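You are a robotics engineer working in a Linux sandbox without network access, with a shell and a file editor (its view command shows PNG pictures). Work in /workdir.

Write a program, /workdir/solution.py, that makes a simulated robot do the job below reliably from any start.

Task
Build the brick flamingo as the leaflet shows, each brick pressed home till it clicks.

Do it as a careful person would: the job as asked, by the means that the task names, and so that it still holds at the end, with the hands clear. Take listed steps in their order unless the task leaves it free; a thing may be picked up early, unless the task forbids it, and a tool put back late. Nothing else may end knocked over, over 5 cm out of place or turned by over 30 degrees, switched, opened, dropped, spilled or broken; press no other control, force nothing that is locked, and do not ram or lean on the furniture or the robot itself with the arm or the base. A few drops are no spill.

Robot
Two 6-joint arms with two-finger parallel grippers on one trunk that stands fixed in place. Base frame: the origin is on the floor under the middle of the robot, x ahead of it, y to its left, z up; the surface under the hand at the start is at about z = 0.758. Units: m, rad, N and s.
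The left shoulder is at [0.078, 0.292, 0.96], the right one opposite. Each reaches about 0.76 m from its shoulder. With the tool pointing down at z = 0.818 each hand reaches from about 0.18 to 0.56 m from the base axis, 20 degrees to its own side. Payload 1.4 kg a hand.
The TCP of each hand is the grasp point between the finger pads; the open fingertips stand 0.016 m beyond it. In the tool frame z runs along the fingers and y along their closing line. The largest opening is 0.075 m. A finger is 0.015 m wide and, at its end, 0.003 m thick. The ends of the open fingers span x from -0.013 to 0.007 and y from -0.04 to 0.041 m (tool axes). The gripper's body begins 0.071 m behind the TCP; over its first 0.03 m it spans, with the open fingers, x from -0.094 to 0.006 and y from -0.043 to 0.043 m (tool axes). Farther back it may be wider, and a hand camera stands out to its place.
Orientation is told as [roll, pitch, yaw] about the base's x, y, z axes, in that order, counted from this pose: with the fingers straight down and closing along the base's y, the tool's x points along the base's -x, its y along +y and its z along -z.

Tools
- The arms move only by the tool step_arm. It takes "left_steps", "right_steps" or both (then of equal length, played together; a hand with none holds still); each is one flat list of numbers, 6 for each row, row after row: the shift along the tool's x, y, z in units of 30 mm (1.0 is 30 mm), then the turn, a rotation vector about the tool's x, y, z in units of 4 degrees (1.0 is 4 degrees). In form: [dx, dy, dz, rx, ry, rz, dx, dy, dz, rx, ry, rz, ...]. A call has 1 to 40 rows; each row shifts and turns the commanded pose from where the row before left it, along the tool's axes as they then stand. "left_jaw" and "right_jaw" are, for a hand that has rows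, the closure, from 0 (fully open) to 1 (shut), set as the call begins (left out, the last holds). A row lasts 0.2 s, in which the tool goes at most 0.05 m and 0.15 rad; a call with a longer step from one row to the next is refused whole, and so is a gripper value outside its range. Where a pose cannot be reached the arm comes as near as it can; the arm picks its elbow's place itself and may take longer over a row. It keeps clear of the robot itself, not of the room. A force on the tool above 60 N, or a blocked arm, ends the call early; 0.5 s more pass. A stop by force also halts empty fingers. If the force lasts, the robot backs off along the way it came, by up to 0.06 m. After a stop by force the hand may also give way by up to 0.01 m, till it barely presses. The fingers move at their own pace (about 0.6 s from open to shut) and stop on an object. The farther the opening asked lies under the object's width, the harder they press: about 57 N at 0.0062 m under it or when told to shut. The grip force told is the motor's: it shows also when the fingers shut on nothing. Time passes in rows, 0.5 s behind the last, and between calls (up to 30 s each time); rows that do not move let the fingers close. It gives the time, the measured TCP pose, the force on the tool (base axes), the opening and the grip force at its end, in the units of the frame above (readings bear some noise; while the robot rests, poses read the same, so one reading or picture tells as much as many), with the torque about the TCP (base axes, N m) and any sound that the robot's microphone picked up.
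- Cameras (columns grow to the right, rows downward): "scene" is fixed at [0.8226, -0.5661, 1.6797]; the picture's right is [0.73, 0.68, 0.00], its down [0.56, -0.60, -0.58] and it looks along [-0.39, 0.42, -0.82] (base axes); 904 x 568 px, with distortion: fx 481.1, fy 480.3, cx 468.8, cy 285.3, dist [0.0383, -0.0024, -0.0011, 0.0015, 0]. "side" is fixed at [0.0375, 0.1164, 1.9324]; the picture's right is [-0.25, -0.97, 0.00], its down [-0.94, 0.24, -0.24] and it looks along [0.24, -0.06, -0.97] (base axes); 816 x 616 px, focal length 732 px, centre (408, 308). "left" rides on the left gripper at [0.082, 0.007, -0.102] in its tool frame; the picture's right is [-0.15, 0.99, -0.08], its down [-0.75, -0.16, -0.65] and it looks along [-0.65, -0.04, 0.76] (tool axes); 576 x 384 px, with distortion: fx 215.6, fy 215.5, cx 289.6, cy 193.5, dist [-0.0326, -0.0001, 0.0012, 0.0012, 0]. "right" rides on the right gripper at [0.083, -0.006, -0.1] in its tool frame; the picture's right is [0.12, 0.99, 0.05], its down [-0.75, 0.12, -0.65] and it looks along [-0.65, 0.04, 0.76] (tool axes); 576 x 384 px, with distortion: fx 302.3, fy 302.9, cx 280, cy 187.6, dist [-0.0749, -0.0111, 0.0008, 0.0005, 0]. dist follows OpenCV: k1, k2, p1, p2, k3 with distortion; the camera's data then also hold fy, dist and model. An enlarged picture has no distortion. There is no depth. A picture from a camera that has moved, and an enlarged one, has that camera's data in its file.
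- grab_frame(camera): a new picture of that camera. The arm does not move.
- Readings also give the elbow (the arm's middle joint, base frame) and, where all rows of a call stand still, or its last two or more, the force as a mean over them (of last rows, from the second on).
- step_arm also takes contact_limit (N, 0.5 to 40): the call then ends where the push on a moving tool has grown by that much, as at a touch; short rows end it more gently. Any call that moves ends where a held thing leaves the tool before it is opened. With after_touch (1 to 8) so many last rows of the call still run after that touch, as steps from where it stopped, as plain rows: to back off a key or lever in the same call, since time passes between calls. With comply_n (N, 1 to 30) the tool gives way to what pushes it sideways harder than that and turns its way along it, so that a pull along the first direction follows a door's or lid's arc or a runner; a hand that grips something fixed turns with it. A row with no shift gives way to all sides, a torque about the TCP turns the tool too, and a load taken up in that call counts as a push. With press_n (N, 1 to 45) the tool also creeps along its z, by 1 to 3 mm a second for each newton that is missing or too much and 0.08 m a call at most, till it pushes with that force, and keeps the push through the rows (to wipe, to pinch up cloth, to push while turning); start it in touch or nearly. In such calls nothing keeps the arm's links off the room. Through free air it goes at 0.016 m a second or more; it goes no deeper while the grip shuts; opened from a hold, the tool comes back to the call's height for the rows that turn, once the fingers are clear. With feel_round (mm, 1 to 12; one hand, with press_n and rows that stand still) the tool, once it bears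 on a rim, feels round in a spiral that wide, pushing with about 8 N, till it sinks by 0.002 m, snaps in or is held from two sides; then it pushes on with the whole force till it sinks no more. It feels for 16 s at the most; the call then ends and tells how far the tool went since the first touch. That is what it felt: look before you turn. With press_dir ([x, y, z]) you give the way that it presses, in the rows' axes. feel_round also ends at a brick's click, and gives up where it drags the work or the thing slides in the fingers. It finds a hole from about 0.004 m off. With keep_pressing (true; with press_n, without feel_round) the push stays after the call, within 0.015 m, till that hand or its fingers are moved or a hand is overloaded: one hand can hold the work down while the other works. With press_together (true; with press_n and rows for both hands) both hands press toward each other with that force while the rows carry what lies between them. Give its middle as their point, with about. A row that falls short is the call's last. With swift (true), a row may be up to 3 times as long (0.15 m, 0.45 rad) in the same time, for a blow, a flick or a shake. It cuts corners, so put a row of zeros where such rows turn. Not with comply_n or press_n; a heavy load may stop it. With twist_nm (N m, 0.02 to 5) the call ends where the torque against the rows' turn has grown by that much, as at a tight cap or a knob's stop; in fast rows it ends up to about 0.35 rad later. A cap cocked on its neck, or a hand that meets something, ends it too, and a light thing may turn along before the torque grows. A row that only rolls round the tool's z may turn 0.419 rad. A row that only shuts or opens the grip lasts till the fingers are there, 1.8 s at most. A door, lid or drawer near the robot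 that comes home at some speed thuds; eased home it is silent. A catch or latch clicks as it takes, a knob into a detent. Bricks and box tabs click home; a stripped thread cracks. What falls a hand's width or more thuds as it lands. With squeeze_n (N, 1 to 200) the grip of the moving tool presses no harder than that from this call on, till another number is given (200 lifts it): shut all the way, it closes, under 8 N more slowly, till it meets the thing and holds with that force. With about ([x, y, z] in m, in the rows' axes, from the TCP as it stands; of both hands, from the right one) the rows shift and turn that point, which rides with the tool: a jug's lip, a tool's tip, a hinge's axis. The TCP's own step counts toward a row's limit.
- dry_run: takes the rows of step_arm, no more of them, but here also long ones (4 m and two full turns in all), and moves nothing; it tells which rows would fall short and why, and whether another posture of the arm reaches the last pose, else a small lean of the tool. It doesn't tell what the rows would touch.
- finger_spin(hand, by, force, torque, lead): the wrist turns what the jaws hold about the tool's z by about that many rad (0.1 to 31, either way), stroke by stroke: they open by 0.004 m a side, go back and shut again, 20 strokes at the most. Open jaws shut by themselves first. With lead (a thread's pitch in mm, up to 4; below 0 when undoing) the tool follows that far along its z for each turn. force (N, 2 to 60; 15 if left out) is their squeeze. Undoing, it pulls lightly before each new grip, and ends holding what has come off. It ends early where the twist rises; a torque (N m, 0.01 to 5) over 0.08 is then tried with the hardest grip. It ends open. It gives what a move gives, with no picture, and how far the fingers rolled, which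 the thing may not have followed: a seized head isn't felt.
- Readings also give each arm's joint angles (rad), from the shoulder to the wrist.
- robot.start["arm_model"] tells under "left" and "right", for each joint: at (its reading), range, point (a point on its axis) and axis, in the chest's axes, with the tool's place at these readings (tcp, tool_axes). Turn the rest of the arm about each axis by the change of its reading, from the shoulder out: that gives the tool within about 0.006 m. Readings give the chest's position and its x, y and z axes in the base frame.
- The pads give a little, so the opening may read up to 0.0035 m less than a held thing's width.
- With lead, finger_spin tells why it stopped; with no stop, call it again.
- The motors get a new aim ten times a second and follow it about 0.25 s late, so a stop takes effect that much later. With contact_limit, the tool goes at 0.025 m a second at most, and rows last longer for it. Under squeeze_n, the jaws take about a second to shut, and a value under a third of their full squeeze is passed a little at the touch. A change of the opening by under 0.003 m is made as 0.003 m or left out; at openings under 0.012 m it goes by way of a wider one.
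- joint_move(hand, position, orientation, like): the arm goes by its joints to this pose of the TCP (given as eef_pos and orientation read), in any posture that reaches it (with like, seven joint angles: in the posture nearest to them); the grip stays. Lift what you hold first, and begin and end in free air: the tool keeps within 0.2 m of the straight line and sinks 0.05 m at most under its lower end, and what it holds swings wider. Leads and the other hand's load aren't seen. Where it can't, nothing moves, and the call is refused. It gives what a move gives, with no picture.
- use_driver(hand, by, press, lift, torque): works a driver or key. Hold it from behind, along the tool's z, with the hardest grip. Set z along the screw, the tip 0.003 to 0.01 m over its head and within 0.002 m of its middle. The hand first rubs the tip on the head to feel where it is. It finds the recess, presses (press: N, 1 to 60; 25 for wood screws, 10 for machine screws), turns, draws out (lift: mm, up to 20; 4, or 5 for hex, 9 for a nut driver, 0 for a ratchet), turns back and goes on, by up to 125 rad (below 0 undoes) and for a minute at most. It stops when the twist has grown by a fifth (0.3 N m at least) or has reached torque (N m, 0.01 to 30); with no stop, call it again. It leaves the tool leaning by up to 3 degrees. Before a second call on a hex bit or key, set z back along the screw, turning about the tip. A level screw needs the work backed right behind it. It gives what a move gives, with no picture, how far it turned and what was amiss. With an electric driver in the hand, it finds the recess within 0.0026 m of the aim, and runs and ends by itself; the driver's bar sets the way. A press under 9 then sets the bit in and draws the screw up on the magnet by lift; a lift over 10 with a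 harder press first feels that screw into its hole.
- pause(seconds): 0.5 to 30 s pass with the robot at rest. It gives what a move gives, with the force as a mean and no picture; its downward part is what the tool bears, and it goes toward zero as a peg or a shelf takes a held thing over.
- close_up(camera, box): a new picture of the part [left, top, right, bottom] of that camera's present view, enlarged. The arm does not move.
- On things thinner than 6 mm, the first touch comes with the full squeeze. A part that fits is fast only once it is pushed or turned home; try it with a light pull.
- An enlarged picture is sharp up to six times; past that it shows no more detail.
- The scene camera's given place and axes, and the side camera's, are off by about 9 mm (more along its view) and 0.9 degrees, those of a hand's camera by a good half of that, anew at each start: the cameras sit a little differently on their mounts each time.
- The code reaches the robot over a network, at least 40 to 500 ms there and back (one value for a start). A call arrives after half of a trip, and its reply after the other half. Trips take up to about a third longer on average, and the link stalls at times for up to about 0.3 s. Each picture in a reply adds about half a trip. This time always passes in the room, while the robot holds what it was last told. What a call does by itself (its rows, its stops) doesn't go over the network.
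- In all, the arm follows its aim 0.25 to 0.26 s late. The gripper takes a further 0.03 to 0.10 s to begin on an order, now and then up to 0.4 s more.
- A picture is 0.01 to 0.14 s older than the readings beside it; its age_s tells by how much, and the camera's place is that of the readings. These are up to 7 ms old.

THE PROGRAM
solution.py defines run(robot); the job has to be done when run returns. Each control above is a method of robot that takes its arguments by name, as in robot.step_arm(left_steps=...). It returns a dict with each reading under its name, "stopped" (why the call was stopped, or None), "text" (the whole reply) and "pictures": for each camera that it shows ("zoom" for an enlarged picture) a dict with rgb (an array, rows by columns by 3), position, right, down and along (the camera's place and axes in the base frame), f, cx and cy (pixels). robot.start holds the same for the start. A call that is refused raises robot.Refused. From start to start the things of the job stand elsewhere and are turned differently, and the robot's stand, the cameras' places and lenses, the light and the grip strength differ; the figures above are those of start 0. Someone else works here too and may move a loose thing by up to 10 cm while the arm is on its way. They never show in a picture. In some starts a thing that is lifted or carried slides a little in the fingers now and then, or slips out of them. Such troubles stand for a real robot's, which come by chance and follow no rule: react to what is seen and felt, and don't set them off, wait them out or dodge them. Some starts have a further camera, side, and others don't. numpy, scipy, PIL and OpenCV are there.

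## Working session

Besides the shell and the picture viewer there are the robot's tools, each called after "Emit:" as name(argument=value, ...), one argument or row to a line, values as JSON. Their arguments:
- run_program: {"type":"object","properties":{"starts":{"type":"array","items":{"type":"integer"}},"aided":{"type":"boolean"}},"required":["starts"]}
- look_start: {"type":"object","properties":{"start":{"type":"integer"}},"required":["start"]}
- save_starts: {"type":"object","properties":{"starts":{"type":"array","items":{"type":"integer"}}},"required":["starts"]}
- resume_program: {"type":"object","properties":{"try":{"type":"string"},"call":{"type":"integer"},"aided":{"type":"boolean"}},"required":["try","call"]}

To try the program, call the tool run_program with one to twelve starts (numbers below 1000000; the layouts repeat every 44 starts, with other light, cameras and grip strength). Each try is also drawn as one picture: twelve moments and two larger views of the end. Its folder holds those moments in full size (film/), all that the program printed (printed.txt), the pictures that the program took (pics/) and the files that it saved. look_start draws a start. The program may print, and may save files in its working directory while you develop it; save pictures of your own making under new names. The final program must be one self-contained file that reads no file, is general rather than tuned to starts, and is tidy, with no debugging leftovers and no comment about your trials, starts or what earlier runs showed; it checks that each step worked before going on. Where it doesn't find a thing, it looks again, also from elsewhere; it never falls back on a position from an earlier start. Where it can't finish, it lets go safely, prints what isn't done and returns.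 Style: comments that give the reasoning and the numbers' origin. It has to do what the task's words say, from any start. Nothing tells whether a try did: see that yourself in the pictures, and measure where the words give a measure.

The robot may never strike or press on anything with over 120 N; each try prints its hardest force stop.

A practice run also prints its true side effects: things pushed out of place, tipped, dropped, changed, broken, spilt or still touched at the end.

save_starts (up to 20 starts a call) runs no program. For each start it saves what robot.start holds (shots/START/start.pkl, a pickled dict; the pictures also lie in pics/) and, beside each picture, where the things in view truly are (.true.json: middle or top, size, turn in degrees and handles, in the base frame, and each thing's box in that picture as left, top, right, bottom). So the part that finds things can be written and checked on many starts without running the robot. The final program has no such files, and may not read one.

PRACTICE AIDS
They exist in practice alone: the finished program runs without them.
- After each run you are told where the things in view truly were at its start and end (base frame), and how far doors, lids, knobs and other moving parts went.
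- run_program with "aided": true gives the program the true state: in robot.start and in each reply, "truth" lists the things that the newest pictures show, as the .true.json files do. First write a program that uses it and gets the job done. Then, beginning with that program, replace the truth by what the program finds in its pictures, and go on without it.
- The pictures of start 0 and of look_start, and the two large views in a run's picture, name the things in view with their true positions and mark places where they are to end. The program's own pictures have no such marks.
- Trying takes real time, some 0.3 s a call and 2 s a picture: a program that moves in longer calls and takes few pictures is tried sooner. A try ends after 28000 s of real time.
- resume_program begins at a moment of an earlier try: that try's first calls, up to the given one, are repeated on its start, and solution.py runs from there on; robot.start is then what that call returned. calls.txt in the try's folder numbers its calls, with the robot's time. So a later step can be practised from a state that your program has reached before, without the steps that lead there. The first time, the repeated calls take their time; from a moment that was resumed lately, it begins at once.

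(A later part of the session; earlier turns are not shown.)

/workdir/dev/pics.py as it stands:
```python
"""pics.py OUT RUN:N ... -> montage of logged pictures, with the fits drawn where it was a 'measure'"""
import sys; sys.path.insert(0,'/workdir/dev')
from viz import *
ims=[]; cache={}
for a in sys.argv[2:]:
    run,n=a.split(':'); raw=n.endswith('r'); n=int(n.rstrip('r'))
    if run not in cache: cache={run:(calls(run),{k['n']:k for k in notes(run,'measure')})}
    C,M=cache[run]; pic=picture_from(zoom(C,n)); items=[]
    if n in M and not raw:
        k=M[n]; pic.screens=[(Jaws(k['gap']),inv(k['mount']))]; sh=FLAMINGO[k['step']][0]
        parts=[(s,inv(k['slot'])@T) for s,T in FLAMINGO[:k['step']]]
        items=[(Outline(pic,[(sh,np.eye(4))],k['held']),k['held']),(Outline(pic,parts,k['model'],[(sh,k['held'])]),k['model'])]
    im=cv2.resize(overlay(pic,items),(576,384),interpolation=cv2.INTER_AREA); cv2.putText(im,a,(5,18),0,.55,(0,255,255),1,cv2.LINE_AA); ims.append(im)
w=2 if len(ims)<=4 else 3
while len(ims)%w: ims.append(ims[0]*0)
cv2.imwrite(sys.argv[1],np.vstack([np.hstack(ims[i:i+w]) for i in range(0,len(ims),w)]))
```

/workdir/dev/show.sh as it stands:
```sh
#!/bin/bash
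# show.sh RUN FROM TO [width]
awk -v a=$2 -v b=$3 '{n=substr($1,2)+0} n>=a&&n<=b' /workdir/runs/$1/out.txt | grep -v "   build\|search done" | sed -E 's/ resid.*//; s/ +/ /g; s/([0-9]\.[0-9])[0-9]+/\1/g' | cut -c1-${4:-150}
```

Emit:
run_program(
  starts=[9,13,14,25,26,3],
)

```text
start 9: the program ran to its end; ended at 1120 s after 687 calls; force stops 0; side effects: none; picture: runs/024_start9/film.png
truly, at the start (base frame, m): light blue base plate middle [0.412, 0.054, 0.767], turned -94.0 degrees; light green two-by-two building plate middle [0.375, 0.296, 0.772], turned 152.0 degrees; orange round brick middle [0.329, 0.317, 0.778], turned -146.0 degrees; orange round brick middle [0.238, 0.269, 0.773], turned 121.0 degrees; orange round brick middle [0.281, -0.427, 0.773], turned 144.0 degrees; orange round brick middle [0.481, -0.064, 0.773], turned -72.0 degrees; pink two-by-six brick middle [0.451, 0.268, 0.778], turned 105.0 degrees; pink two-by-four brick middle [0.462, -0.314, 0.778], turned 180.0 degrees; white two-by-two sloped brick middle [0.532, 0.346, 0.773], turned -149.0 degrees; pink round brick middle [0.241, 0.473, 0.773], turned -93.0 degrees; red two-by-two sloped brick middle [0.386, -0.234, 0.778], turned -90.0 degrees; pink round brick middle [0.463, -0.138, 0.778], turned 24.0 degrees; pink two-by-three brick middle [0.32, -0.062, 0.773], turned -2.0 degrees; white one-by-two brick middle [0.357, 0.227, 0.778], turned 79.0 degrees; black two-by-two sloped brick middle [0.259, 0.083, 0.773], turned 175.0 degrees; pink two-by-two building plate middle [0.262, -0.006, 0.767], turned 39.0 degrees
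truly, at the end (base frame, m): light blue base plate middle [0.402, 0.045, 0.767], turned -97.0 degrees; light green two-by-two building plate middle [0.426, -0.022, 0.774], turned -7.0 degrees; orange round brick middle [0.4, 0.029, 0.799], turned 83.0 degrees; orange round brick middle [0.405, 0.077, 0.78], turned 173.0 degrees; orange round brick middle [0.405, 0.077, 0.799], turned -7.0 degrees; orange round brick middle [0.4, 0.029, 0.78], turned 173.0 degrees; pink two-by-six brick middle [0.402, 0.045, 0.818], turned 83.0 degrees; pink two-by-four brick middle [0.403, 0.061, 0.838], turned -97.0 degrees; white two-by-two sloped brick middle [0.398, 0.013, 0.838], turned -97.0 degrees; pink round brick middle [0.405, 0.077, 0.876], turned 83.0 degrees; red two-by-two sloped brick middle [0.401, 0.045, 0.857], turned -97.0 degrees; pink round brick middle [0.405, 0.077, 0.857], turned 83.0 degrees; pink two-by-three brick middle [0.406, 0.085, 0.895], turned -97.0 degrees; white one-by-two brick middle [0.404, 0.069, 0.914], turned -7.0 degrees; black two-by-two sloped brick middle [0.406, 0.093, 0.914], turned 83.0 degrees; pink two-by-two building plate middle [0.404, 0.077, 0.927], turned 83.0 degrees

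start 13: the program ran to its end; ended at 1302 s after 699 calls; force stops 0; side effects: flamingo is still touched; picture: runs/024_start13/film.png
truly, at the start (base frame, m): light blue base plate middle [0.364, 0.142, 0.768], turned -91.0 degrees; light green two-by-two building plate middle [0.305, 0.362, 0.773], turned -2.0 degrees; orange round brick middle [0.239, 0.16, 0.774], turned -18.0 degrees; orange round brick middle [0.176, 0.558, 0.774], turned -121.0 degrees; orange round brick middle [0.507, -0.045, 0.779], turned 5.0 degrees; orange round brick middle [0.372, -0.385, 0.774], turned -177.0 degrees; pink two-by-six brick middle [0.461, 0.504, 0.776], turned -93.0 degrees; pink two-by-four brick middle [0.456, 0.024, 0.774], turned -118.0 degrees; white two-by-two sloped brick middle [0.249, 0.057, 0.774], turned 156.0 degrees; pink round brick middle [0.268, 0.246, 0.782], turned 152.0 degrees; red two-by-two sloped brick middle [0.277, -0.019, 0.774], turned -130.0 degrees; pink round brick middle [0.44, -0.232, 0.779], turned -128.0 degrees; pink two-by-three brick middle [0.573, -0.37, 0.774], turned 129.0 degrees; white one-by-two brick middle [0.181, 0.264, 0.774], turned 125.0 degrees; black two-by-two sloped brick middle [0.467, 0.161, 0.774], turned -174.0 degrees; pink two-by-two building plate middle [0.378, 0.013, 0.768], turned 32.0 degrees
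truly, at the end (base frame, m): light blue base plate middle [0.371, 0.177, 0.768], turned -87.0 degrees; light green two-by-two building plate middle [0.406, 0.115, 0.774], turned 3.0 degrees; orange round brick middle [0.372, 0.161, 0.781], turned -87.0 degrees; orange round brick middle [0.372, 0.161, 0.8], turned 93.0 degrees; orange round brick middle [0.37, 0.209, 0.781], turned 93.0 degrees; orange round brick middle [0.369, 0.209, 0.8], turned -87.0 degrees; pink two-by-six brick middle [0.371, 0.177, 0.819], turned 93.0 degrees; pink two-by-four brick middle [0.37, 0.193, 0.838], turned 93.0 degrees; white two-by-two sloped brick middle [0.372, 0.145, 0.838], turned -87.0 degrees; pink round brick middle [0.369, 0.209, 0.858], turned 93.0 degrees; red two-by-two sloped brick middle [0.337, 0.194, 0.986], turned -55.0 degrees; pink round brick middle [0.44, -0.232, 0.779], turned -128.0 degrees; pink two-by-three brick middle [0.573, -0.37, 0.774], turned 129.0 degrees; white one-by-two brick middle [0.181, 0.264, 0.774], turned 125.0 degrees; black two-by-two sloped brick middle [0.467, 0.161, 0.774], turned -174.0 degrees; pink two-by-two building plate middle [0.378, 0.013, 0.768], turned 32.0 degrees
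Not done: too many attempts failed

start 14: the program ran to its end; ended at 858 s after 554 calls; force stops 0; side effects: none; picture: runs/024_start14/film.png
truly, at the start (base frame, m): light blue base plate middle [0.393, 0.085, 0.756], turned -96.0 degrees; light green two-by-two building plate middle [0.368, 0.397, 0.761], turned -83.0 degrees; orange round brick middle [0.243, 0.204, 0.762], turned -164.0 degrees; orange round brick middle [0.382, 0.331, 0.767], turned -145.0 degrees; orange round brick middle [0.453, -0.295, 0.77], turned 42.0 degrees; orange round brick middle [0.459, -0.013, 0.762], turned -20.0 degrees; pink two-by-six brick middle [0.46, 0.39, 0.767], turned -94.0 degrees; pink two-by-four brick middle [0.551, -0.149, 0.762], turned -87.0 degrees; white two-by-two sloped brick middle [0.308, 0.544, 0.762], turned 32.0 degrees; pink round brick middle [0.407, 0.221, 0.762], turned -91.0 degrees; red two-by-two sloped brick middle [0.295, -0.012, 0.762], turned -152.0 degrees; pink round brick middle [0.264, 0.082, 0.762], turned 116.0 degrees; pink two-by-three brick middle [0.317, -0.348, 0.762], turned -106.0 degrees; white one-by-two brick middle [0.202, 0.409, 0.762], turned 36.0 degrees; black two-by-two sloped brick middle [0.53, 0.477, 0.762], turned -34.0 degrees; pink two-by-two building plate middle [0.338, -0.126, 0.761], turned 112.0 degrees
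truly, at the end (base frame, m): light blue base plate middle [0.387, 0.09, 0.756], turned -95.0 degrees; light green two-by-two building plate middle [0.414, 0.024, 0.762], turned 85.0 degrees; orange round brick middle [0.39, 0.122, 0.768], turned 85.0 degrees; orange round brick middle [0.386, 0.074, 0.788], turned 175.0 degrees; orange round brick middle [0.39, 0.122, 0.788], turned 175.0 degrees; orange round brick middle [0.386, 0.074, 0.768], turned 175.0 degrees; pink two-by-six brick middle [0.388, 0.09, 0.807], turned 85.0 degrees; pink two-by-four brick middle [0.389, 0.106, 0.826], turned 85.0 degrees; white two-by-two sloped brick middle [0.385, 0.058, 0.826], turned -95.0 degrees; pink round brick middle [0.39, 0.122, 0.864], turned 175.0 degrees; red two-by-two sloped brick middle [0.388, 0.09, 0.845], turned -95.0 degrees; pink round brick middle [0.39, 0.122, 0.845], turned 85.0 degrees; pink two-by-three brick middle [0.391, 0.13, 0.884], turned 85.0 degrees; white one-by-two brick middle [0.202, 0.409, 0.762], turned 36.0 degrees; black two-by-two sloped brick middle [0.53, 0.477, 0.762], turned -34.0 degrees; pink two-by-two building plate middle [0.338, -0.126, 0.761], turned 112.0 degrees
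Not done: too many attempts failed

start 25: the program crashed; ended at 139 s after 119 calls; force stops 0; side effects: none; picture: runs/024_start25/film.png
truly, at the start (base frame, m): light blue base plate middle [0.402, -0.026, 0.76], turned -100.0 degrees; light green two-by-two building plate middle [0.44, 0.188, 0.765], turned -119.0 degrees; orange round brick middle [0.267, 0.062, 0.767], turned 67.0 degrees; orange round brick middle [0.548, 0.23, 0.772], turned 163.0 degrees; orange round brick middle [0.272, -0.018, 0.767], turned -13.0 degrees; orange round brick middle [0.257, -0.099, 0.767], turned -169.0 degrees; pink two-by-six brick middle [0.44, 0.467, 0.767], turned 40.0 degrees; pink two-by-four brick middle [0.429, -0.359, 0.772], turned 120.0 degrees; white two-by-two sloped brick middle [0.333, 0.067, 0.767], turned 92.0 degrees; pink round brick middle [0.374, 0.259, 0.772], turned 140.0 degrees; red two-by-two sloped brick middle [0.503, -0.364, 0.769], turned 106.0 degrees; pink round brick middle [0.203, -0.296, 0.767], turned -41.0 degrees; pink two-by-three brick middle [0.385, -0.414, 0.772], turned -94.0 degrees; white one-by-two brick middle [0.345, -0.16, 0.767], turned -173.0 degrees; black two-by-two sloped brick middle [0.499, -0.122, 0.767], turned -111.0 degrees; pink two-by-two building plate middle [0.217, -0.519, 0.76], turned 62.0 degrees
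truly, at the end (base frame, m): light blue base plate middle [0.402, -0.026, 0.76], turned -100.0 degrees; light green two-by-two building plate middle [0.44, 0.188, 0.765], turned -119.0 degrees; orange round brick middle [0.267, 0.062, 0.767], turned 67.0 degrees; orange round brick middle [0.548, 0.23, 0.772], turned 163.0 degrees; orange round brick middle [0.272, -0.018, 0.767], turned -13.0 degrees; orange round brick middle [0.257, -0.099, 0.767], turned -169.0 degrees; pink two-by-six brick middle [0.44, 0.467, 0.767], turned 40.0 degrees; pink two-by-four brick middle [0.429, -0.359, 0.772], turned 120.0 degrees; white two-by-two sloped brick middle [0.333, 0.067, 0.767], turned 92.0 degrees; pink round brick middle [0.374, 0.259, 0.772], turned 140.0 degrees; red two-by-two sloped brick middle [0.503, -0.364, 0.769], turned 106.0 degrees; pink round brick middle [0.203, -0.296, 0.767], turned -41.0 degrees; pink two-by-three brick middle [0.385, -0.414, 0.772], turned -94.0 degrees; white one-by-two brick middle [0.345, -0.16, 0.767], turned -173.0 degrees; black two-by-two sloped brick middle [0.499, -0.122, 0.767], turned -111.0 degrees; pink two-by-two building plate middle [0.217, -0.519, 0.76], turned 62.0 degrees
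Traceback (most recent call last):
  File "solution.py", line 8, in run
    M.run(robot)
    ~~~~~^^^^^^^
  File "/workdir/src/k_build.py", line 239, in run
    finish(Builder(robot))
    ~~~~~~^^^^^^^^^^^^^^^^
  File "/workdir/src/k_build.py", line 229, in finish
    builder.survey()
    ~~~~~~~~~~~~~~^^
  File "/workdir/src/i_look.py", line 65, in survey
    self.search([shape for shape, _ in FLAMINGO[1:]])
    ~~~~~~~~~~~^^^^^^^^^^^^^^^^^^^^^^^^^^^^^^^^^^^^^^
  File "/workdir/src/i_look.py", line 198, in search
    self.inspect(*look)
    ~~~~~~~~~~~~^^^^^^^
  File "/workdir/src/i_look.py", line 153, in inspect
    self.travel(arm, poses[-1], WIDEST)
    ~~~~~~~~~~~^^^^^^^^^^^^^^^^^^^^^^^^
  File "/workdir/src/i_look.py", line 41, in travel
    arm.follow(best_path(self.bench, arm, goal, gap or arm.gap), gap=gap)
    ~~~~~~~~~~^^^^^^^^^^^^^^^^^^^^^^^^^^^^^^^^^^^^^^^^^^^^^^^^^^^^^^^^^^^
  File "/workdir/src/e_arm.py", line 136, in follow
    self.send(self.leading(path), step, **options)
    ~~~~~~~~~^^^^^^^^^^^^^^^^^^^^^^^^^^^^^^^^^^^^^
  File "/workdir/src/e_arm.py", line 123, in send
    raise Interrupted(f"the {self.hand} arm stopped: {trouble}")
e_arm.Interrupted: the right arm stopped: ['right hand out of reach, approached as far as the arm can']

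start 26: the program ran to its end; ended at 1461 s after 979 calls; force stops 0; side effects: none; picture: runs/024_start26/film.png
truly, at the start (base frame, m): light blue base plate middle [0.401, 0.078, 0.773], turned -96.0 degrees; light green two-by-two building plate middle [0.331, -0.205, 0.778], turned -26.0 degrees; orange round brick middle [0.43, 0.213, 0.784], turned 69.0 degrees; orange round brick middle [0.255, 0.144, 0.779], turned -145.0 degrees; orange round brick middle [0.303, -0.065, 0.779], turned -160.0 degrees; orange round brick middle [0.226, -0.324, 0.779], turned -106.0 degrees; pink two-by-six brick middle [0.502, 0.073, 0.779], turned -92.0 degrees; pink two-by-four brick middle [0.236, -0.233, 0.779], turned -128.0 degrees; white two-by-two sloped brick middle [0.303, 0.069, 0.779], turned -171.0 degrees; pink round brick middle [0.283, 0.467, 0.779], turned -49.0 degrees; red two-by-two sloped brick middle [0.384, -0.076, 0.779], turned 141.0 degrees; pink round brick middle [0.247, -0.09, 0.779], turned 166.0 degrees; pink two-by-three brick middle [0.495, -0.064, 0.779], turned -86.0 degrees; white one-by-two brick middle [0.255, 0.001, 0.779], turned -105.0 degrees; black two-by-two sloped brick middle [0.493, 0.364, 0.784], turned 141.0 degrees; pink two-by-two building plate middle [0.401, 0.302, 0.778], turned -106.0 degrees
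truly, at the end (base frame, m): light blue base plate middle [0.401, 0.077, 0.773], turned -96.0 degrees; light green two-by-two building plate middle [0.426, 0.01, 0.779], turned -96.0 degrees; orange round brick middle [0.4, 0.061, 0.786], turned 84.0 degrees; orange round brick middle [0.405, 0.109, 0.786], turned 174.0 degrees; orange round brick middle [0.4, 0.061, 0.805], turned 84.0 degrees; orange round brick middle [0.405, 0.109, 0.805], turned -96.0 degrees; pink two-by-six brick middle [0.502, 0.073, 0.779], turned -92.0 degrees; pink two-by-four brick middle [0.236, -0.233, 0.779], turned -128.0 degrees; white two-by-two sloped brick middle [0.303, 0.069, 0.779], turned -171.0 degrees; pink round brick middle [0.283, 0.467, 0.779], turned -49.0 degrees; red two-by-two sloped brick middle [0.384, -0.076, 0.779], turned 141.0 degrees; pink round brick middle [0.247, -0.09, 0.779], turned 166.0 degrees; pink two-by-three brick middle [0.495, -0.064, 0.779], turned -86.0 degrees; white one-by-two brick middle [0.255, 0.001, 0.779], turned -105.0 degrees; black two-by-two sloped brick middle [0.493, 0.364, 0.784], turned 141.0 degrees; pink two-by-two building plate middle [0.401, 0.302, 0.778], turned -106.0 degrees
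Not done: no pink 2x6 brick was found

start 3: the program ran to its end; ended at 354 s after 241 calls; force stops 0; side effects: flamingo is still touched; picture: runs/024_start3/film.png
truly, at the start (base frame, m): light blue base plate middle [0.493, 0.104, 0.762], turned -35.0 degrees; light green two-by-two building plate middle [0.467, 0.415, 0.767], turned 32.0 degrees; orange round brick middle [0.464, 0.628, 0.768], turned 155.0 degrees; orange round brick middle [0.385, 0.26, 0.768], turned 129.0 degrees; orange round brick middle [0.358, 0.093, 0.768], turned -6.0 degrees; orange round brick middle [0.388, -0.004, 0.768], turned -100.0 degrees; pink two-by-six brick middle [0.55, 0.453, 0.773], turned 80.0 degrees; pink two-by-four brick middle [0.635, -0.217, 0.77], turned -118.0 degrees; white two-by-two sloped brick middle [0.614, 0.499, 0.768], turned -52.0 degrees; pink round brick middle [0.405, 0.337, 0.773], turned -40.0 degrees; red two-by-two sloped brick middle [0.461, -0.005, 0.768], turned -71.0 degrees; pink round brick middle [0.312, -0.015, 0.768], turned -72.0 degrees; pink two-by-three brick middle [0.307, -0.151, 0.768], turned -96.0 degrees; white one-by-two brick middle [0.568, 0.259, 0.768], turned -76.0 degrees; black two-by-two sloped brick middle [0.413, 0.467, 0.773], turned 71.0 degrees; pink two-by-two building plate middle [0.442, -0.348, 0.762], turned -149.0 degrees
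truly, at the end (base frame, m): light blue base plate middle [0.492, 0.103, 0.762], turned -36.0 degrees; light green two-by-two building plate middle [0.563, 0.092, 0.768], turned -36.0 degrees; orange round brick middle [0.464, 0.628, 0.768], turned 155.0 degrees; orange round brick middle [0.368, 0.259, 0.932], turned 164.0 degrees; orange round brick middle [0.505, 0.094, 0.775], turned -36.0 degrees; orange round brick middle [0.467, 0.122, 0.775], turned -36.0 degrees; pink two-by-six brick middle [0.551, 0.454, 0.773], turned 80.0 degrees; pink two-by-four brick middle [0.635, -0.217, 0.77], turned -118.0 degrees; white two-by-two sloped brick middle [0.614, 0.499, 0.768], turned -52.0 degrees; pink round brick middle [0.405, 0.337, 0.773], turned -40.0 degrees; red two-by-two sloped brick middle [0.461, -0.005, 0.768], turned -71.0 degrees; pink round brick middle [0.312, -0.015, 0.768], turned -72.0 degrees; pink two-by-three brick middle [0.307, -0.151, 0.768], turned -96.0 degrees; white one-by-two brick middle [0.568, 0.259, 0.768], turned -76.0 degrees; black two-by-two sloped brick middle [0.413, 0.467, 0.773], turned 71.0 degrees; pink two-by-two building plate middle [0.442, -0.348, 0.762], turned -149.0 degrees
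Not done: too many attempts failed
```

```bash
cd /workdir; cat > dev/sum.sh <<'E'
#!/bin/bash
for d in /workdir/runs/$1*; do echo -n "$(basename $d): "; grep -aE "BUILT|INTERR|tight|put |top press|twist -?[12]|slide|rake|upset" $d/out.txt | sed -E 's/ BUILT /:B/; s/INTERRUPTED the //; s/(put) .*/\1/; s/pick .*(twist [-0-9]*).*/\1/; s/ \[.*//' | cut -c2-75 | paste -sd'|' ; done
E
chmod +x dev/sum.sh; dev/sum.sh 024
```

```text
024_start13: 289:B1|320:B2|348:B3|375:B4|387 put|423:B5|502:B6|533:B7|561:B8|595:B9|637 red slope could not be lined up with its studs|672 red slope could not be lined up with its studs|674 put|677 INTERRUPTED something lies where the brick was to be put|679 put|698 model has moved
024_start14: 164:B1|192:B2|221:B3|251:B4|280:B5|313:B6|372:B7|405:B8|434:B9|469:B10|502:B11|528:B12|532 white 1x2 brick is no longer there|536    tight path 67.3|537 left arm stopped:|541 left arm stopped:|545 left arm stopped: stopped in row 22 (left hand): the arm was blocked (|550 white 1x2 brick is no longer there
024_start25: 
024_start26: 487:B1|519:B2|549:B3|582:B4|627:B5
024_start3: 153:B1|182:B2|213:B3|221 INTERRUPTED something keeps the fingers from the orange round brick|234 orange round brick is not seen in the fingers|236 orange round brick is not seen in the fingers|238 orange round brick is not seen in the fingers|240 orange round brick is not seen in the fingers
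024_start9: 135:B1|148 put|184:B2|213:B3|241:B4|274:B5|304:B6|315 put|347:B7|383:B8|411:B9|457:B10|484:B11|522:B12|550:B13|623:B14|685:B15
```

```bash
cd /workdir; dev/show.sh 024_start13 603 627 110 | grep -v "hold"; dev/show.sh 024_start13 672 684 120 | grep -v "hold"; echo;  dev/show.sh 024_start14 528 552 130; echo; dev/show.sh 024_start3 213 235 130; grep leaflet runs/024_start26/out.txt; python3 dev/landings.py 024_start9 | tail -9
```

```text
#604 held [1.8 -0.0 2.3 -0.1 -0.6 -0.2] 30.7
#604 deliver [1.7] inf
#606 attach left red slope [-0.5 0.3 0.2 -0.6 0.0 -0.9]
#609 measure 0.9 0.8 off [11 1.0 31 0.3 0.7 0.4] slip [-0.0 0.0 0.1] place [1.4 1.8 -1.7 -0.1] F 1.7
#611 measure 0.9 0.8 off [8.4 -1.3 4.2 -0.1 0.5 -0.7] slip [0.0 0.0 -0.0] place [-0.4 0.2 0.2 -0.0] F 2.9
#611 hover 0 miss 9.0 [8.6 -1.4 4.2 -0.1 0.5 -0.8]
#613 measure 0.9 0.8 off [-0.6 3.0 8.6 0.4 -0.3 0.1] slip [-0.2 0.3 -0.0] place [-1.0 0.2 0.3 -0.0] F 1.4
#613 hover 1 miss 2.2 [-1.3 1.7 4.1 -0.2 0.1 0.1]
#615 measure 0.9 0.8 off [-0.6 -0.9 7.6 0.3 0.4 0.2] slip [-0.4 0.3 0.2] place [0.2 -0.2 -0.1 -0.0] F 1.1
#615 hover 2 miss 2.4 [-1.1 -2.0 4.2 -0.1 0.7 0.2]
#617 measure 0.8 0.8 off [-0.8 1.1 6.2 0.5 -0.3 0.0] slip [0.2 -0.1 -0.0] place [-0.1 0.4 0.0 -0.0] F 1.1
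#617 hover 3 miss 1.0 [-0.9 0.4 4.2 0.2 -0.1 -0.0]
#619 measure 0.7 0.8 off [0.7 -0.0 8.9 -0.8 -4.5 -0.8] slip [1.1 1.5 -4.2] place [0.1 -0.1 0.1 0.1] F 0.7
#619 hover 4 miss 1.7 [0.0 -1.5 4.2 -1.5 -4.1 -0.8]
#621 measure 0.6 0.8 off [0.9 2.2 9.9 1.3 -5.5 0.7] slip [0.7 1.8 -3.8] place [-0.2 0.0 -0.0 -0.0] F 0.8
#621 hover 5 miss 0.7 [-0.0 0.4 4.1 0.4 -4.9 0.7]
#623 measure 0.6 0.7 off [4.4 1.4 8.1 -0.8 -1.3 -0.8] slip [0.1 -0.8 0.7] place [-0.5 0.1 -0.1 0.0] F 4.3
#623 hover 6 miss 4.0 [3.8 0.2 4.1 -1.4 -0.9 -0.8]
#625 measure 0.6 0.7 off [0.9 2.0 13 2.4 -3.8 1.0] slip [-0.4 3.9 -3.4] place [-0.9 -0.1 0.2 -0.0] F 4.6
#625 hover 7 miss 1.2 [-0.7 -0.4 4.2 1.1 -2.8 1.0]
#627 measure 0.9 0.8 off [1.4 2.4 6.5 1.8 8.6 0.0] slip [-2.3 -5.9 11] place [-0.8 -0.0 -0.2 0.0] F 4.5
#627 hover 8 miss 2.1 [1.1 1.6 4.1 1.5 8.9 0.0]
#672 measure 0.4 0.4 off [-15 4.7 28 5.3 4.0 -1.6] slip [-1.8 5.9 -0.2] place [4.2 2.6 -0.7 -0.1] F 17.8
#672 hover 13 miss 19.3 [-19 0.2 10 2.7 6.1 -1.8]
#672 INTERRUPTED the red slope could not be lined up with its studs
#673 -- state, built 9 t 1314 cpu 76.7
#674 deliver [inf] 16.2
#674 put left red slope [258 408 764] 0
#677 landed [-0.0 -1.7 16 -0.6 1.4 -0.3]
#677 INTERRUPTED something lies where the brick was to be put down
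#678 -- state, built 9 t 1328 cpu 77.7
#679 deliver [inf] 14.5
#679 put left red slope [246 156 764] -90
#682 landed [1.8 0.2 -1.6 -0.5 -0.3 -0.1]

#528 BUILT 12
#528 -- state, built 12 t 972 cpu 61.8
#528 plan (1.5)
#528 pick left white 1x2 brick [198 410 753] lean [0.0] twist 0 pad [0.0 0.0 16] [0.6 0.2 0.9 -1.1 -0.0 -0.0]
#532 again white 1x2 brick 0.4 False [0.8 0.0 -0.1] 1.5 () 5.8
#532 INTERRUPTED the white 1x2 brick is no longer there
#534 -- state, built 12 t 979 cpu 62.1
#536 new white 1x2 brick [198 410 753] -54.5 0
#536 plan (2.8)
#536 pick left white 1x2 brick [198 410 753] lean [20] twist 0 pad [0.0 -0.0 13] [1.1 0.3 1.0 -1.1 -0.3 1.0]
#536 tight path 67.3
#537 INTERRUPTED the left arm stopped: ['left hand out of reach, approached as far as the arm can']
#540 -- state, built 12 t 985 cpu 62.5
#540 plan (4.5)
#540 pick left white 1x2 brick [198 410 753] lean [0.0] twist 0 pad [0.0 0.0 16] [0.6 0.2 0.9 -1.1 -0.0 -0.0]
#541 INTERRUPTED the left arm stopped: ['left hand out of reach, approached as far as the arm can']
#544 -- state, built 12 t 989 cpu 62.7
#544 plan (5.8)
#544 pick left white 1x2 brick [198 410 753] lean [20] twist 0 pad [0.0 -0.0 13] [1.1 0.3 1.0 -1.1 -0.3 1.0]
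#545 INTERRUPTED the left arm stopped: stopped in row 22 (left hand): the arm was blocked (arm near the robot's body); the command
#548 -- state, built 12 t 994 cpu 62.9
#548 plan (7.5)
#548 pick left white 1x2 brick [198 410 753] lean [0.0] twist 0 pad [0.0 0.0 16] [0.6 0.2 0.9 -1.1 -0.0 -0.0]
#550 again white 1x2 brick 0.3 False [0.4 1.0 -0.3] 1.3 () -9.8
#550 INTERRUPTED the white 1x2 brick is no longer there

#213 BUILT 3
#213 -- state, built 3 t 334 cpu 33.1
#213 plan (0.9)
#213 pick left orange round brick [385 260 755] lean [0.0] twist 0 pad [0.0 0.0 13] [-0.2 0.6 0.3 -0.9 0.0 -0.7]
#215 again orange round brick 0.7 True [1.2 1.3 2.4] 0.9 ((orange round brick 92.6)) 92.6
#217 down 0.7 [0.7 0.3 0.6] [-1.7 -0.6 7.8]
#221 settled [-1.4 -0.4 6.4]
#221 INTERRUPTED something keeps the fingers from the orange round brick
#223 -- state, built 3 t 348 cpu 33.5
#223 plan (1.1)
#223 pick left orange round brick [387 262 758] lean [0.0] twist 0 pad [0.0 0.0 16] [-0.0 0.5 0.3 -0.9 0.0 0.6]
#225 again orange round brick 0.8 True [-1.6 -0.0 -0.8] 0.5 ((orange round brick 105)) 105
#227 down 0.7 [0.4 -1.6 0.0] [-1.8 1.0 4.7]
#231 settled [-1.2 0.9 4.1]
#234 hold 0.2
#234 INTERRUPTED the orange round brick is not seen in the fingers
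#235 -- state, built 3 t 365 cpu 34.6
#74 leaflet [540 36] -6 18 10.5
t9 331 white slo q0.8,-0.4: h3 z7 d(-0.2,-0.4) e0.4/3.1 CLICK12
t9 359 pink 2x4 q1.0,-0.7: h6!!! z6 d(0.7,0.1) e0.4/4.8 CLICK26
t9 395 pink roun q0.9,-0.5: CLICK26
t9 421 red slope q0.9,-0.6: h5 z8 d(0.4,-0.3) e0.3/4.1 h5 z8 d(0.4,0.5) e0.3/2.7 CLICK12
t9 470 pink roun q0.7,-0.2: h2! z7 d(-0.1,0.3) e0.3/3.0 CLICK12
t9 496 pink 2x3 q0.6,-0.3: h3! z10 d(-0.1,0.1) e0.7/4.4 h2 z10 d(0.0,0.6) e0.5/3.2 CLICK12
t9 532 white 1x2 q0.7,-0.4: h3! z5 d(-0.3,-0.7) e1.2/4.0 CLICK26
t9 561 black slo q0.6,-0.3: h4! z10 d(0.4,-0.0) e0.9/4.2 h4 z7 d(1.3,0.5) e0.9/4.3 h4 z8 d(0.0,-0.2) e1.3/4.2 h3 z8 d(0.5,0.3) e0.2/3.3 CLICK40
t9 635 pink 2x2 q0.5,-0.3: h4! z7 d(-0.4,-0.5) e0.6/5.2 h2 z6 d(-0.3,-0.1) e0.6/5.4 h2 z9 d(0.7,-1.3) e0.9/6.9 h3 z8 d(-0.4,-0.8) e1.2/5.8 CLICK12
```

```bash
cd /workdir && dev/show.sh 024_start9 644 686 100 | grep -v hover; python3 dev/pics.py /tmp/a.png 024_start13:619 024_start13:625r 024_start14:532 024_start3:227 024_start3:234 024_start9:648
```

```text
#644 measure 0.8 0.7 off [1.1 0.3 7.6 0.4 -0.3 0.5] slip [-0.1 0.1 0.1] place [-0.1 0.3 0.0 0.0] F 1
#646 measure 0.8 0.7 off [0.6 -0.0 7.1 -0.8 -0.4 -0.3] slip [0.0 -0.0 -0.0] place [0.1 -0.1 -0.1 0.0
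#647 landed
#648 measure 0.8 0.7 off [-0.3 -0.4 5.1 -1.0 -0.2 -0.5] slip [-0.0 -0.0 0.0] place [0.0 -0.1 -0.7 -0
#649 press 12 
#650 measure 0.8 0.7 off [-0.2 -0.5 5.1 -1.0 -0.2 -0.7] slip [0.0 0.0 0.0] place [0.0 -0.2 0.0 0.0] 
#651 press 26 
#652 measure 0.8 0.7 off [-0.3 -0.4 5.0 -1.1 0.3 -0.7] slip [0.0 0.0 0.0] place [-0.8 0.3 0.0 0.0] F
#654 measure 0.8 0.7 off [0.5 -0.4 5.7 -0.6 0.2 -0.3] slip [0.1 -0.2 0.1] place [0.0 0.0 0.4 -0.0] F
#656 measure 0.8 0.7 off [1.1 0.4 6.1 0.2 -0.2 0.4] slip [-0.3 0.3 0.0] place [-0.0 -0.0 -0.0 -0.0] 
#657 landed
#658 measure 0.8 0.7 off [0.5 0.2 5.4 0.1 -0.1 0.3] slip [-0.0 -0.0 0.0] place [-0.1 -0.3 -0.4 -0.0]
#659 press 12 
#660 measure 0.8 0.7 off [0.5 0.1 5.4 -0.0 -0.3 -0.0] slip [0.0 0.0 0.0] place [0.3 0.6 -0.1 0.1] F 
#661 press 26 
#662 measure 0.8 0.7 off [0.4 0.1 5.3 -0.3 0.0 0.0] slip [0.0 0.0 0.0] place [-0.1 -0.6 0.0 -0.0] F 
#664 measure 0.8 0.7 off [1.5 0.5 6.9 0.2 -0.2 0.5] slip [0.3 -0.2 0.0] place [-0.2 0.2 0.6 -0.0] F 
#666 measure 0.8 0.7 off [0.5 0.6 8.6 -0.0 -0.4 0.2] slip [-0.2 0.2 0.0] place [0.0 -0.0 0.0 -0.0] F
#667 landed
#668 measure 0.8 0.7 off [0.2 -0.9 6.8 -0.4 -0.3 0.1] slip [-0.0 -0.0 0.0] place [0.0 0.0 -0.4 0.0] 
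#669 press 12 
#670 measure 0.8 0.7 off [-0.2 -0.9 5.2 -0.5 -0.3 -0.3] slip [-0.0 -0.0 -0.0] place [0.3 0.1 -0.4 0.
#671 press 26 
#672 measure 0.8 0.7 off [-0.2 -0.9 5.2 -0.5 -0.1 -0.2] slip [0.0 0.0 0.0] place [0.3 0.3 0.3 -0.0] 
#674 measure 0.8 0.7 off [0.6 0.0 7.3 -0.1 -0.3 0.2] slip [0.4 -0.3 0.0] place [-0.3 -0.0 0.9 -0.0] 
#676 measure 0.8 0.7 off [-0.0 2.0 7.6 -0.5 -0.1 -0.1] slip [-0.1 0.1 -0.0] place [-0.4 -0.7 -0.5 -0
#678 measure 0.8 0.7 off [-0.1 0.8 8.0 -0.6 -0.6 -0.1] slip [0.0 0.0 -0.1] place [0.3 0.7 -0.0 0.1] 
#679 landed
#680 measure 0.8 0.7 off [-1.1 0.2 5.7 -0.6 -0.3 -0.2] slip [-0.0 -0.0 0.0] place [-0.1 -0.2 -0.4 -0
#681 press 12 click
#682 measure 0.8 0.7 off [-0.9 -0.0 0.6 -0.6 0.0 -0.4] slip [0.0 0.0 0.0] place [-0.4 -0.3 0.1 0.0] 
#685 BUILT 15
```

View /tmp/a.png

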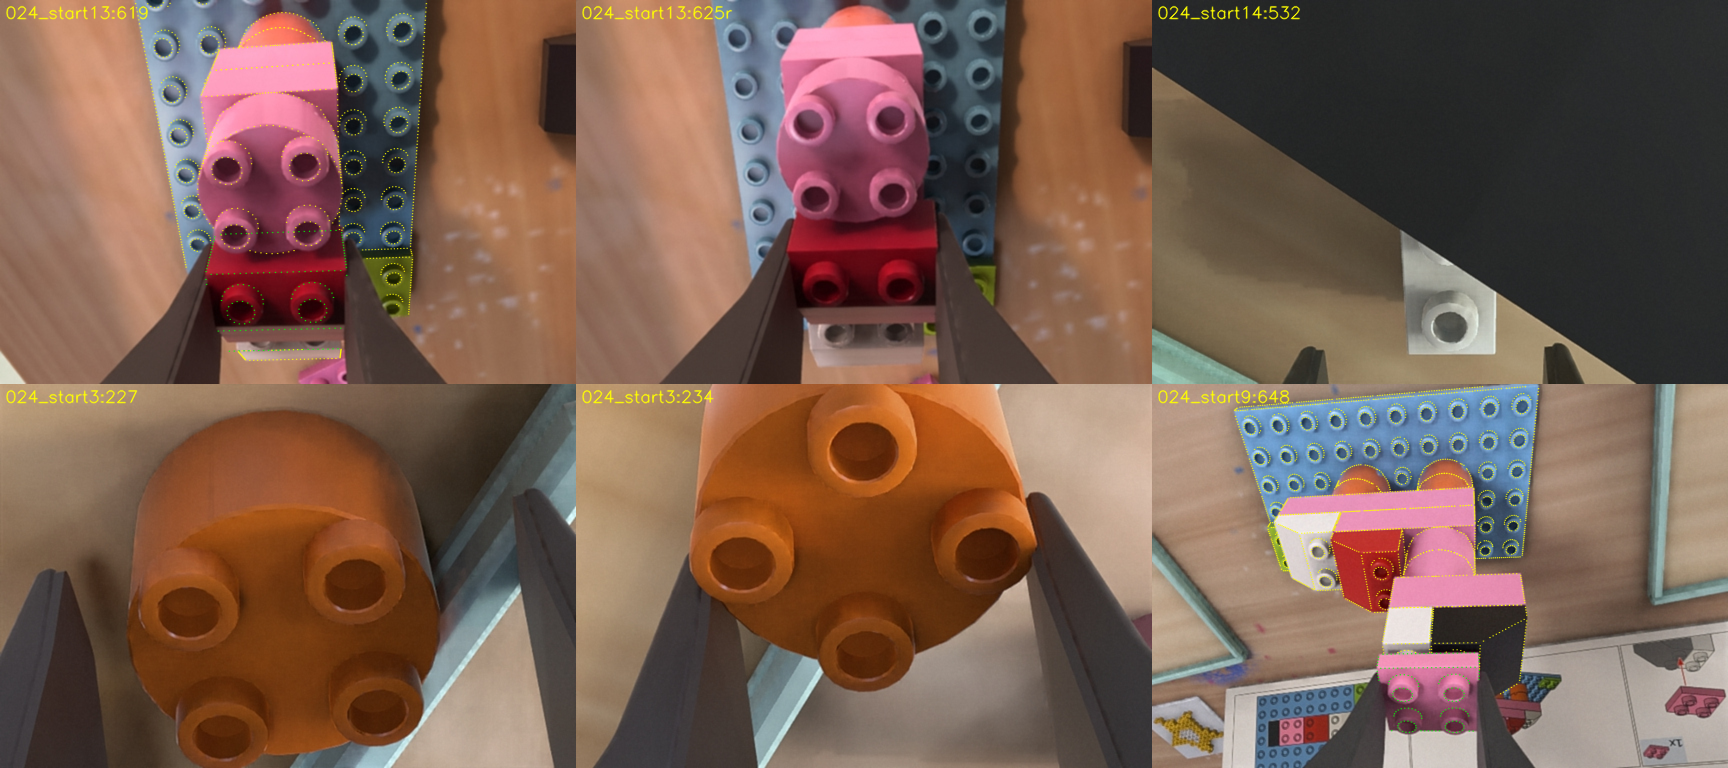

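```bash
cd /workdir && wc -l src/*.py dev/*.py && cat solution.py
```

```text
   180 src/a_geom.py
   222 src/b_shapes.py
   197 src/c_fit.py
   211 src/d_find.py
   192 src/e_arm.py
    40 src/f_calib.py
   186 src/g_bench.py
   245 src/h_plan.py
   199 src/i_look.py
   151 src/j_join.py
   239 src/k_build.py
    41 dev/cal_data.py
    36 dev/devtools.py
     3 dev/ed.py
    94 dev/exp.py
    41 dev/geomcal.py
    20 dev/landings.py
     8 dev/mapview.py
    20 dev/montage.py
    16 dev/pics.py
    29 dev/refit.py
    22 dev/replay.py
    56 dev/rig.py
     9 dev/shots.py
    25 dev/viz.py
  2482 total
import os; os.environ['OMP_NUM_THREADS']=os.environ['OPENBLAS_NUM_THREADS']='1'
import sys; sys.path.insert(0,'/workdir/dev')
from rig import Log
import devtools, cv2, k_build as M
cv2.setNumThreads(1)
def run(robot):
    robot=devtools.S.robot=Log(robot)
    M.run(robot)
```

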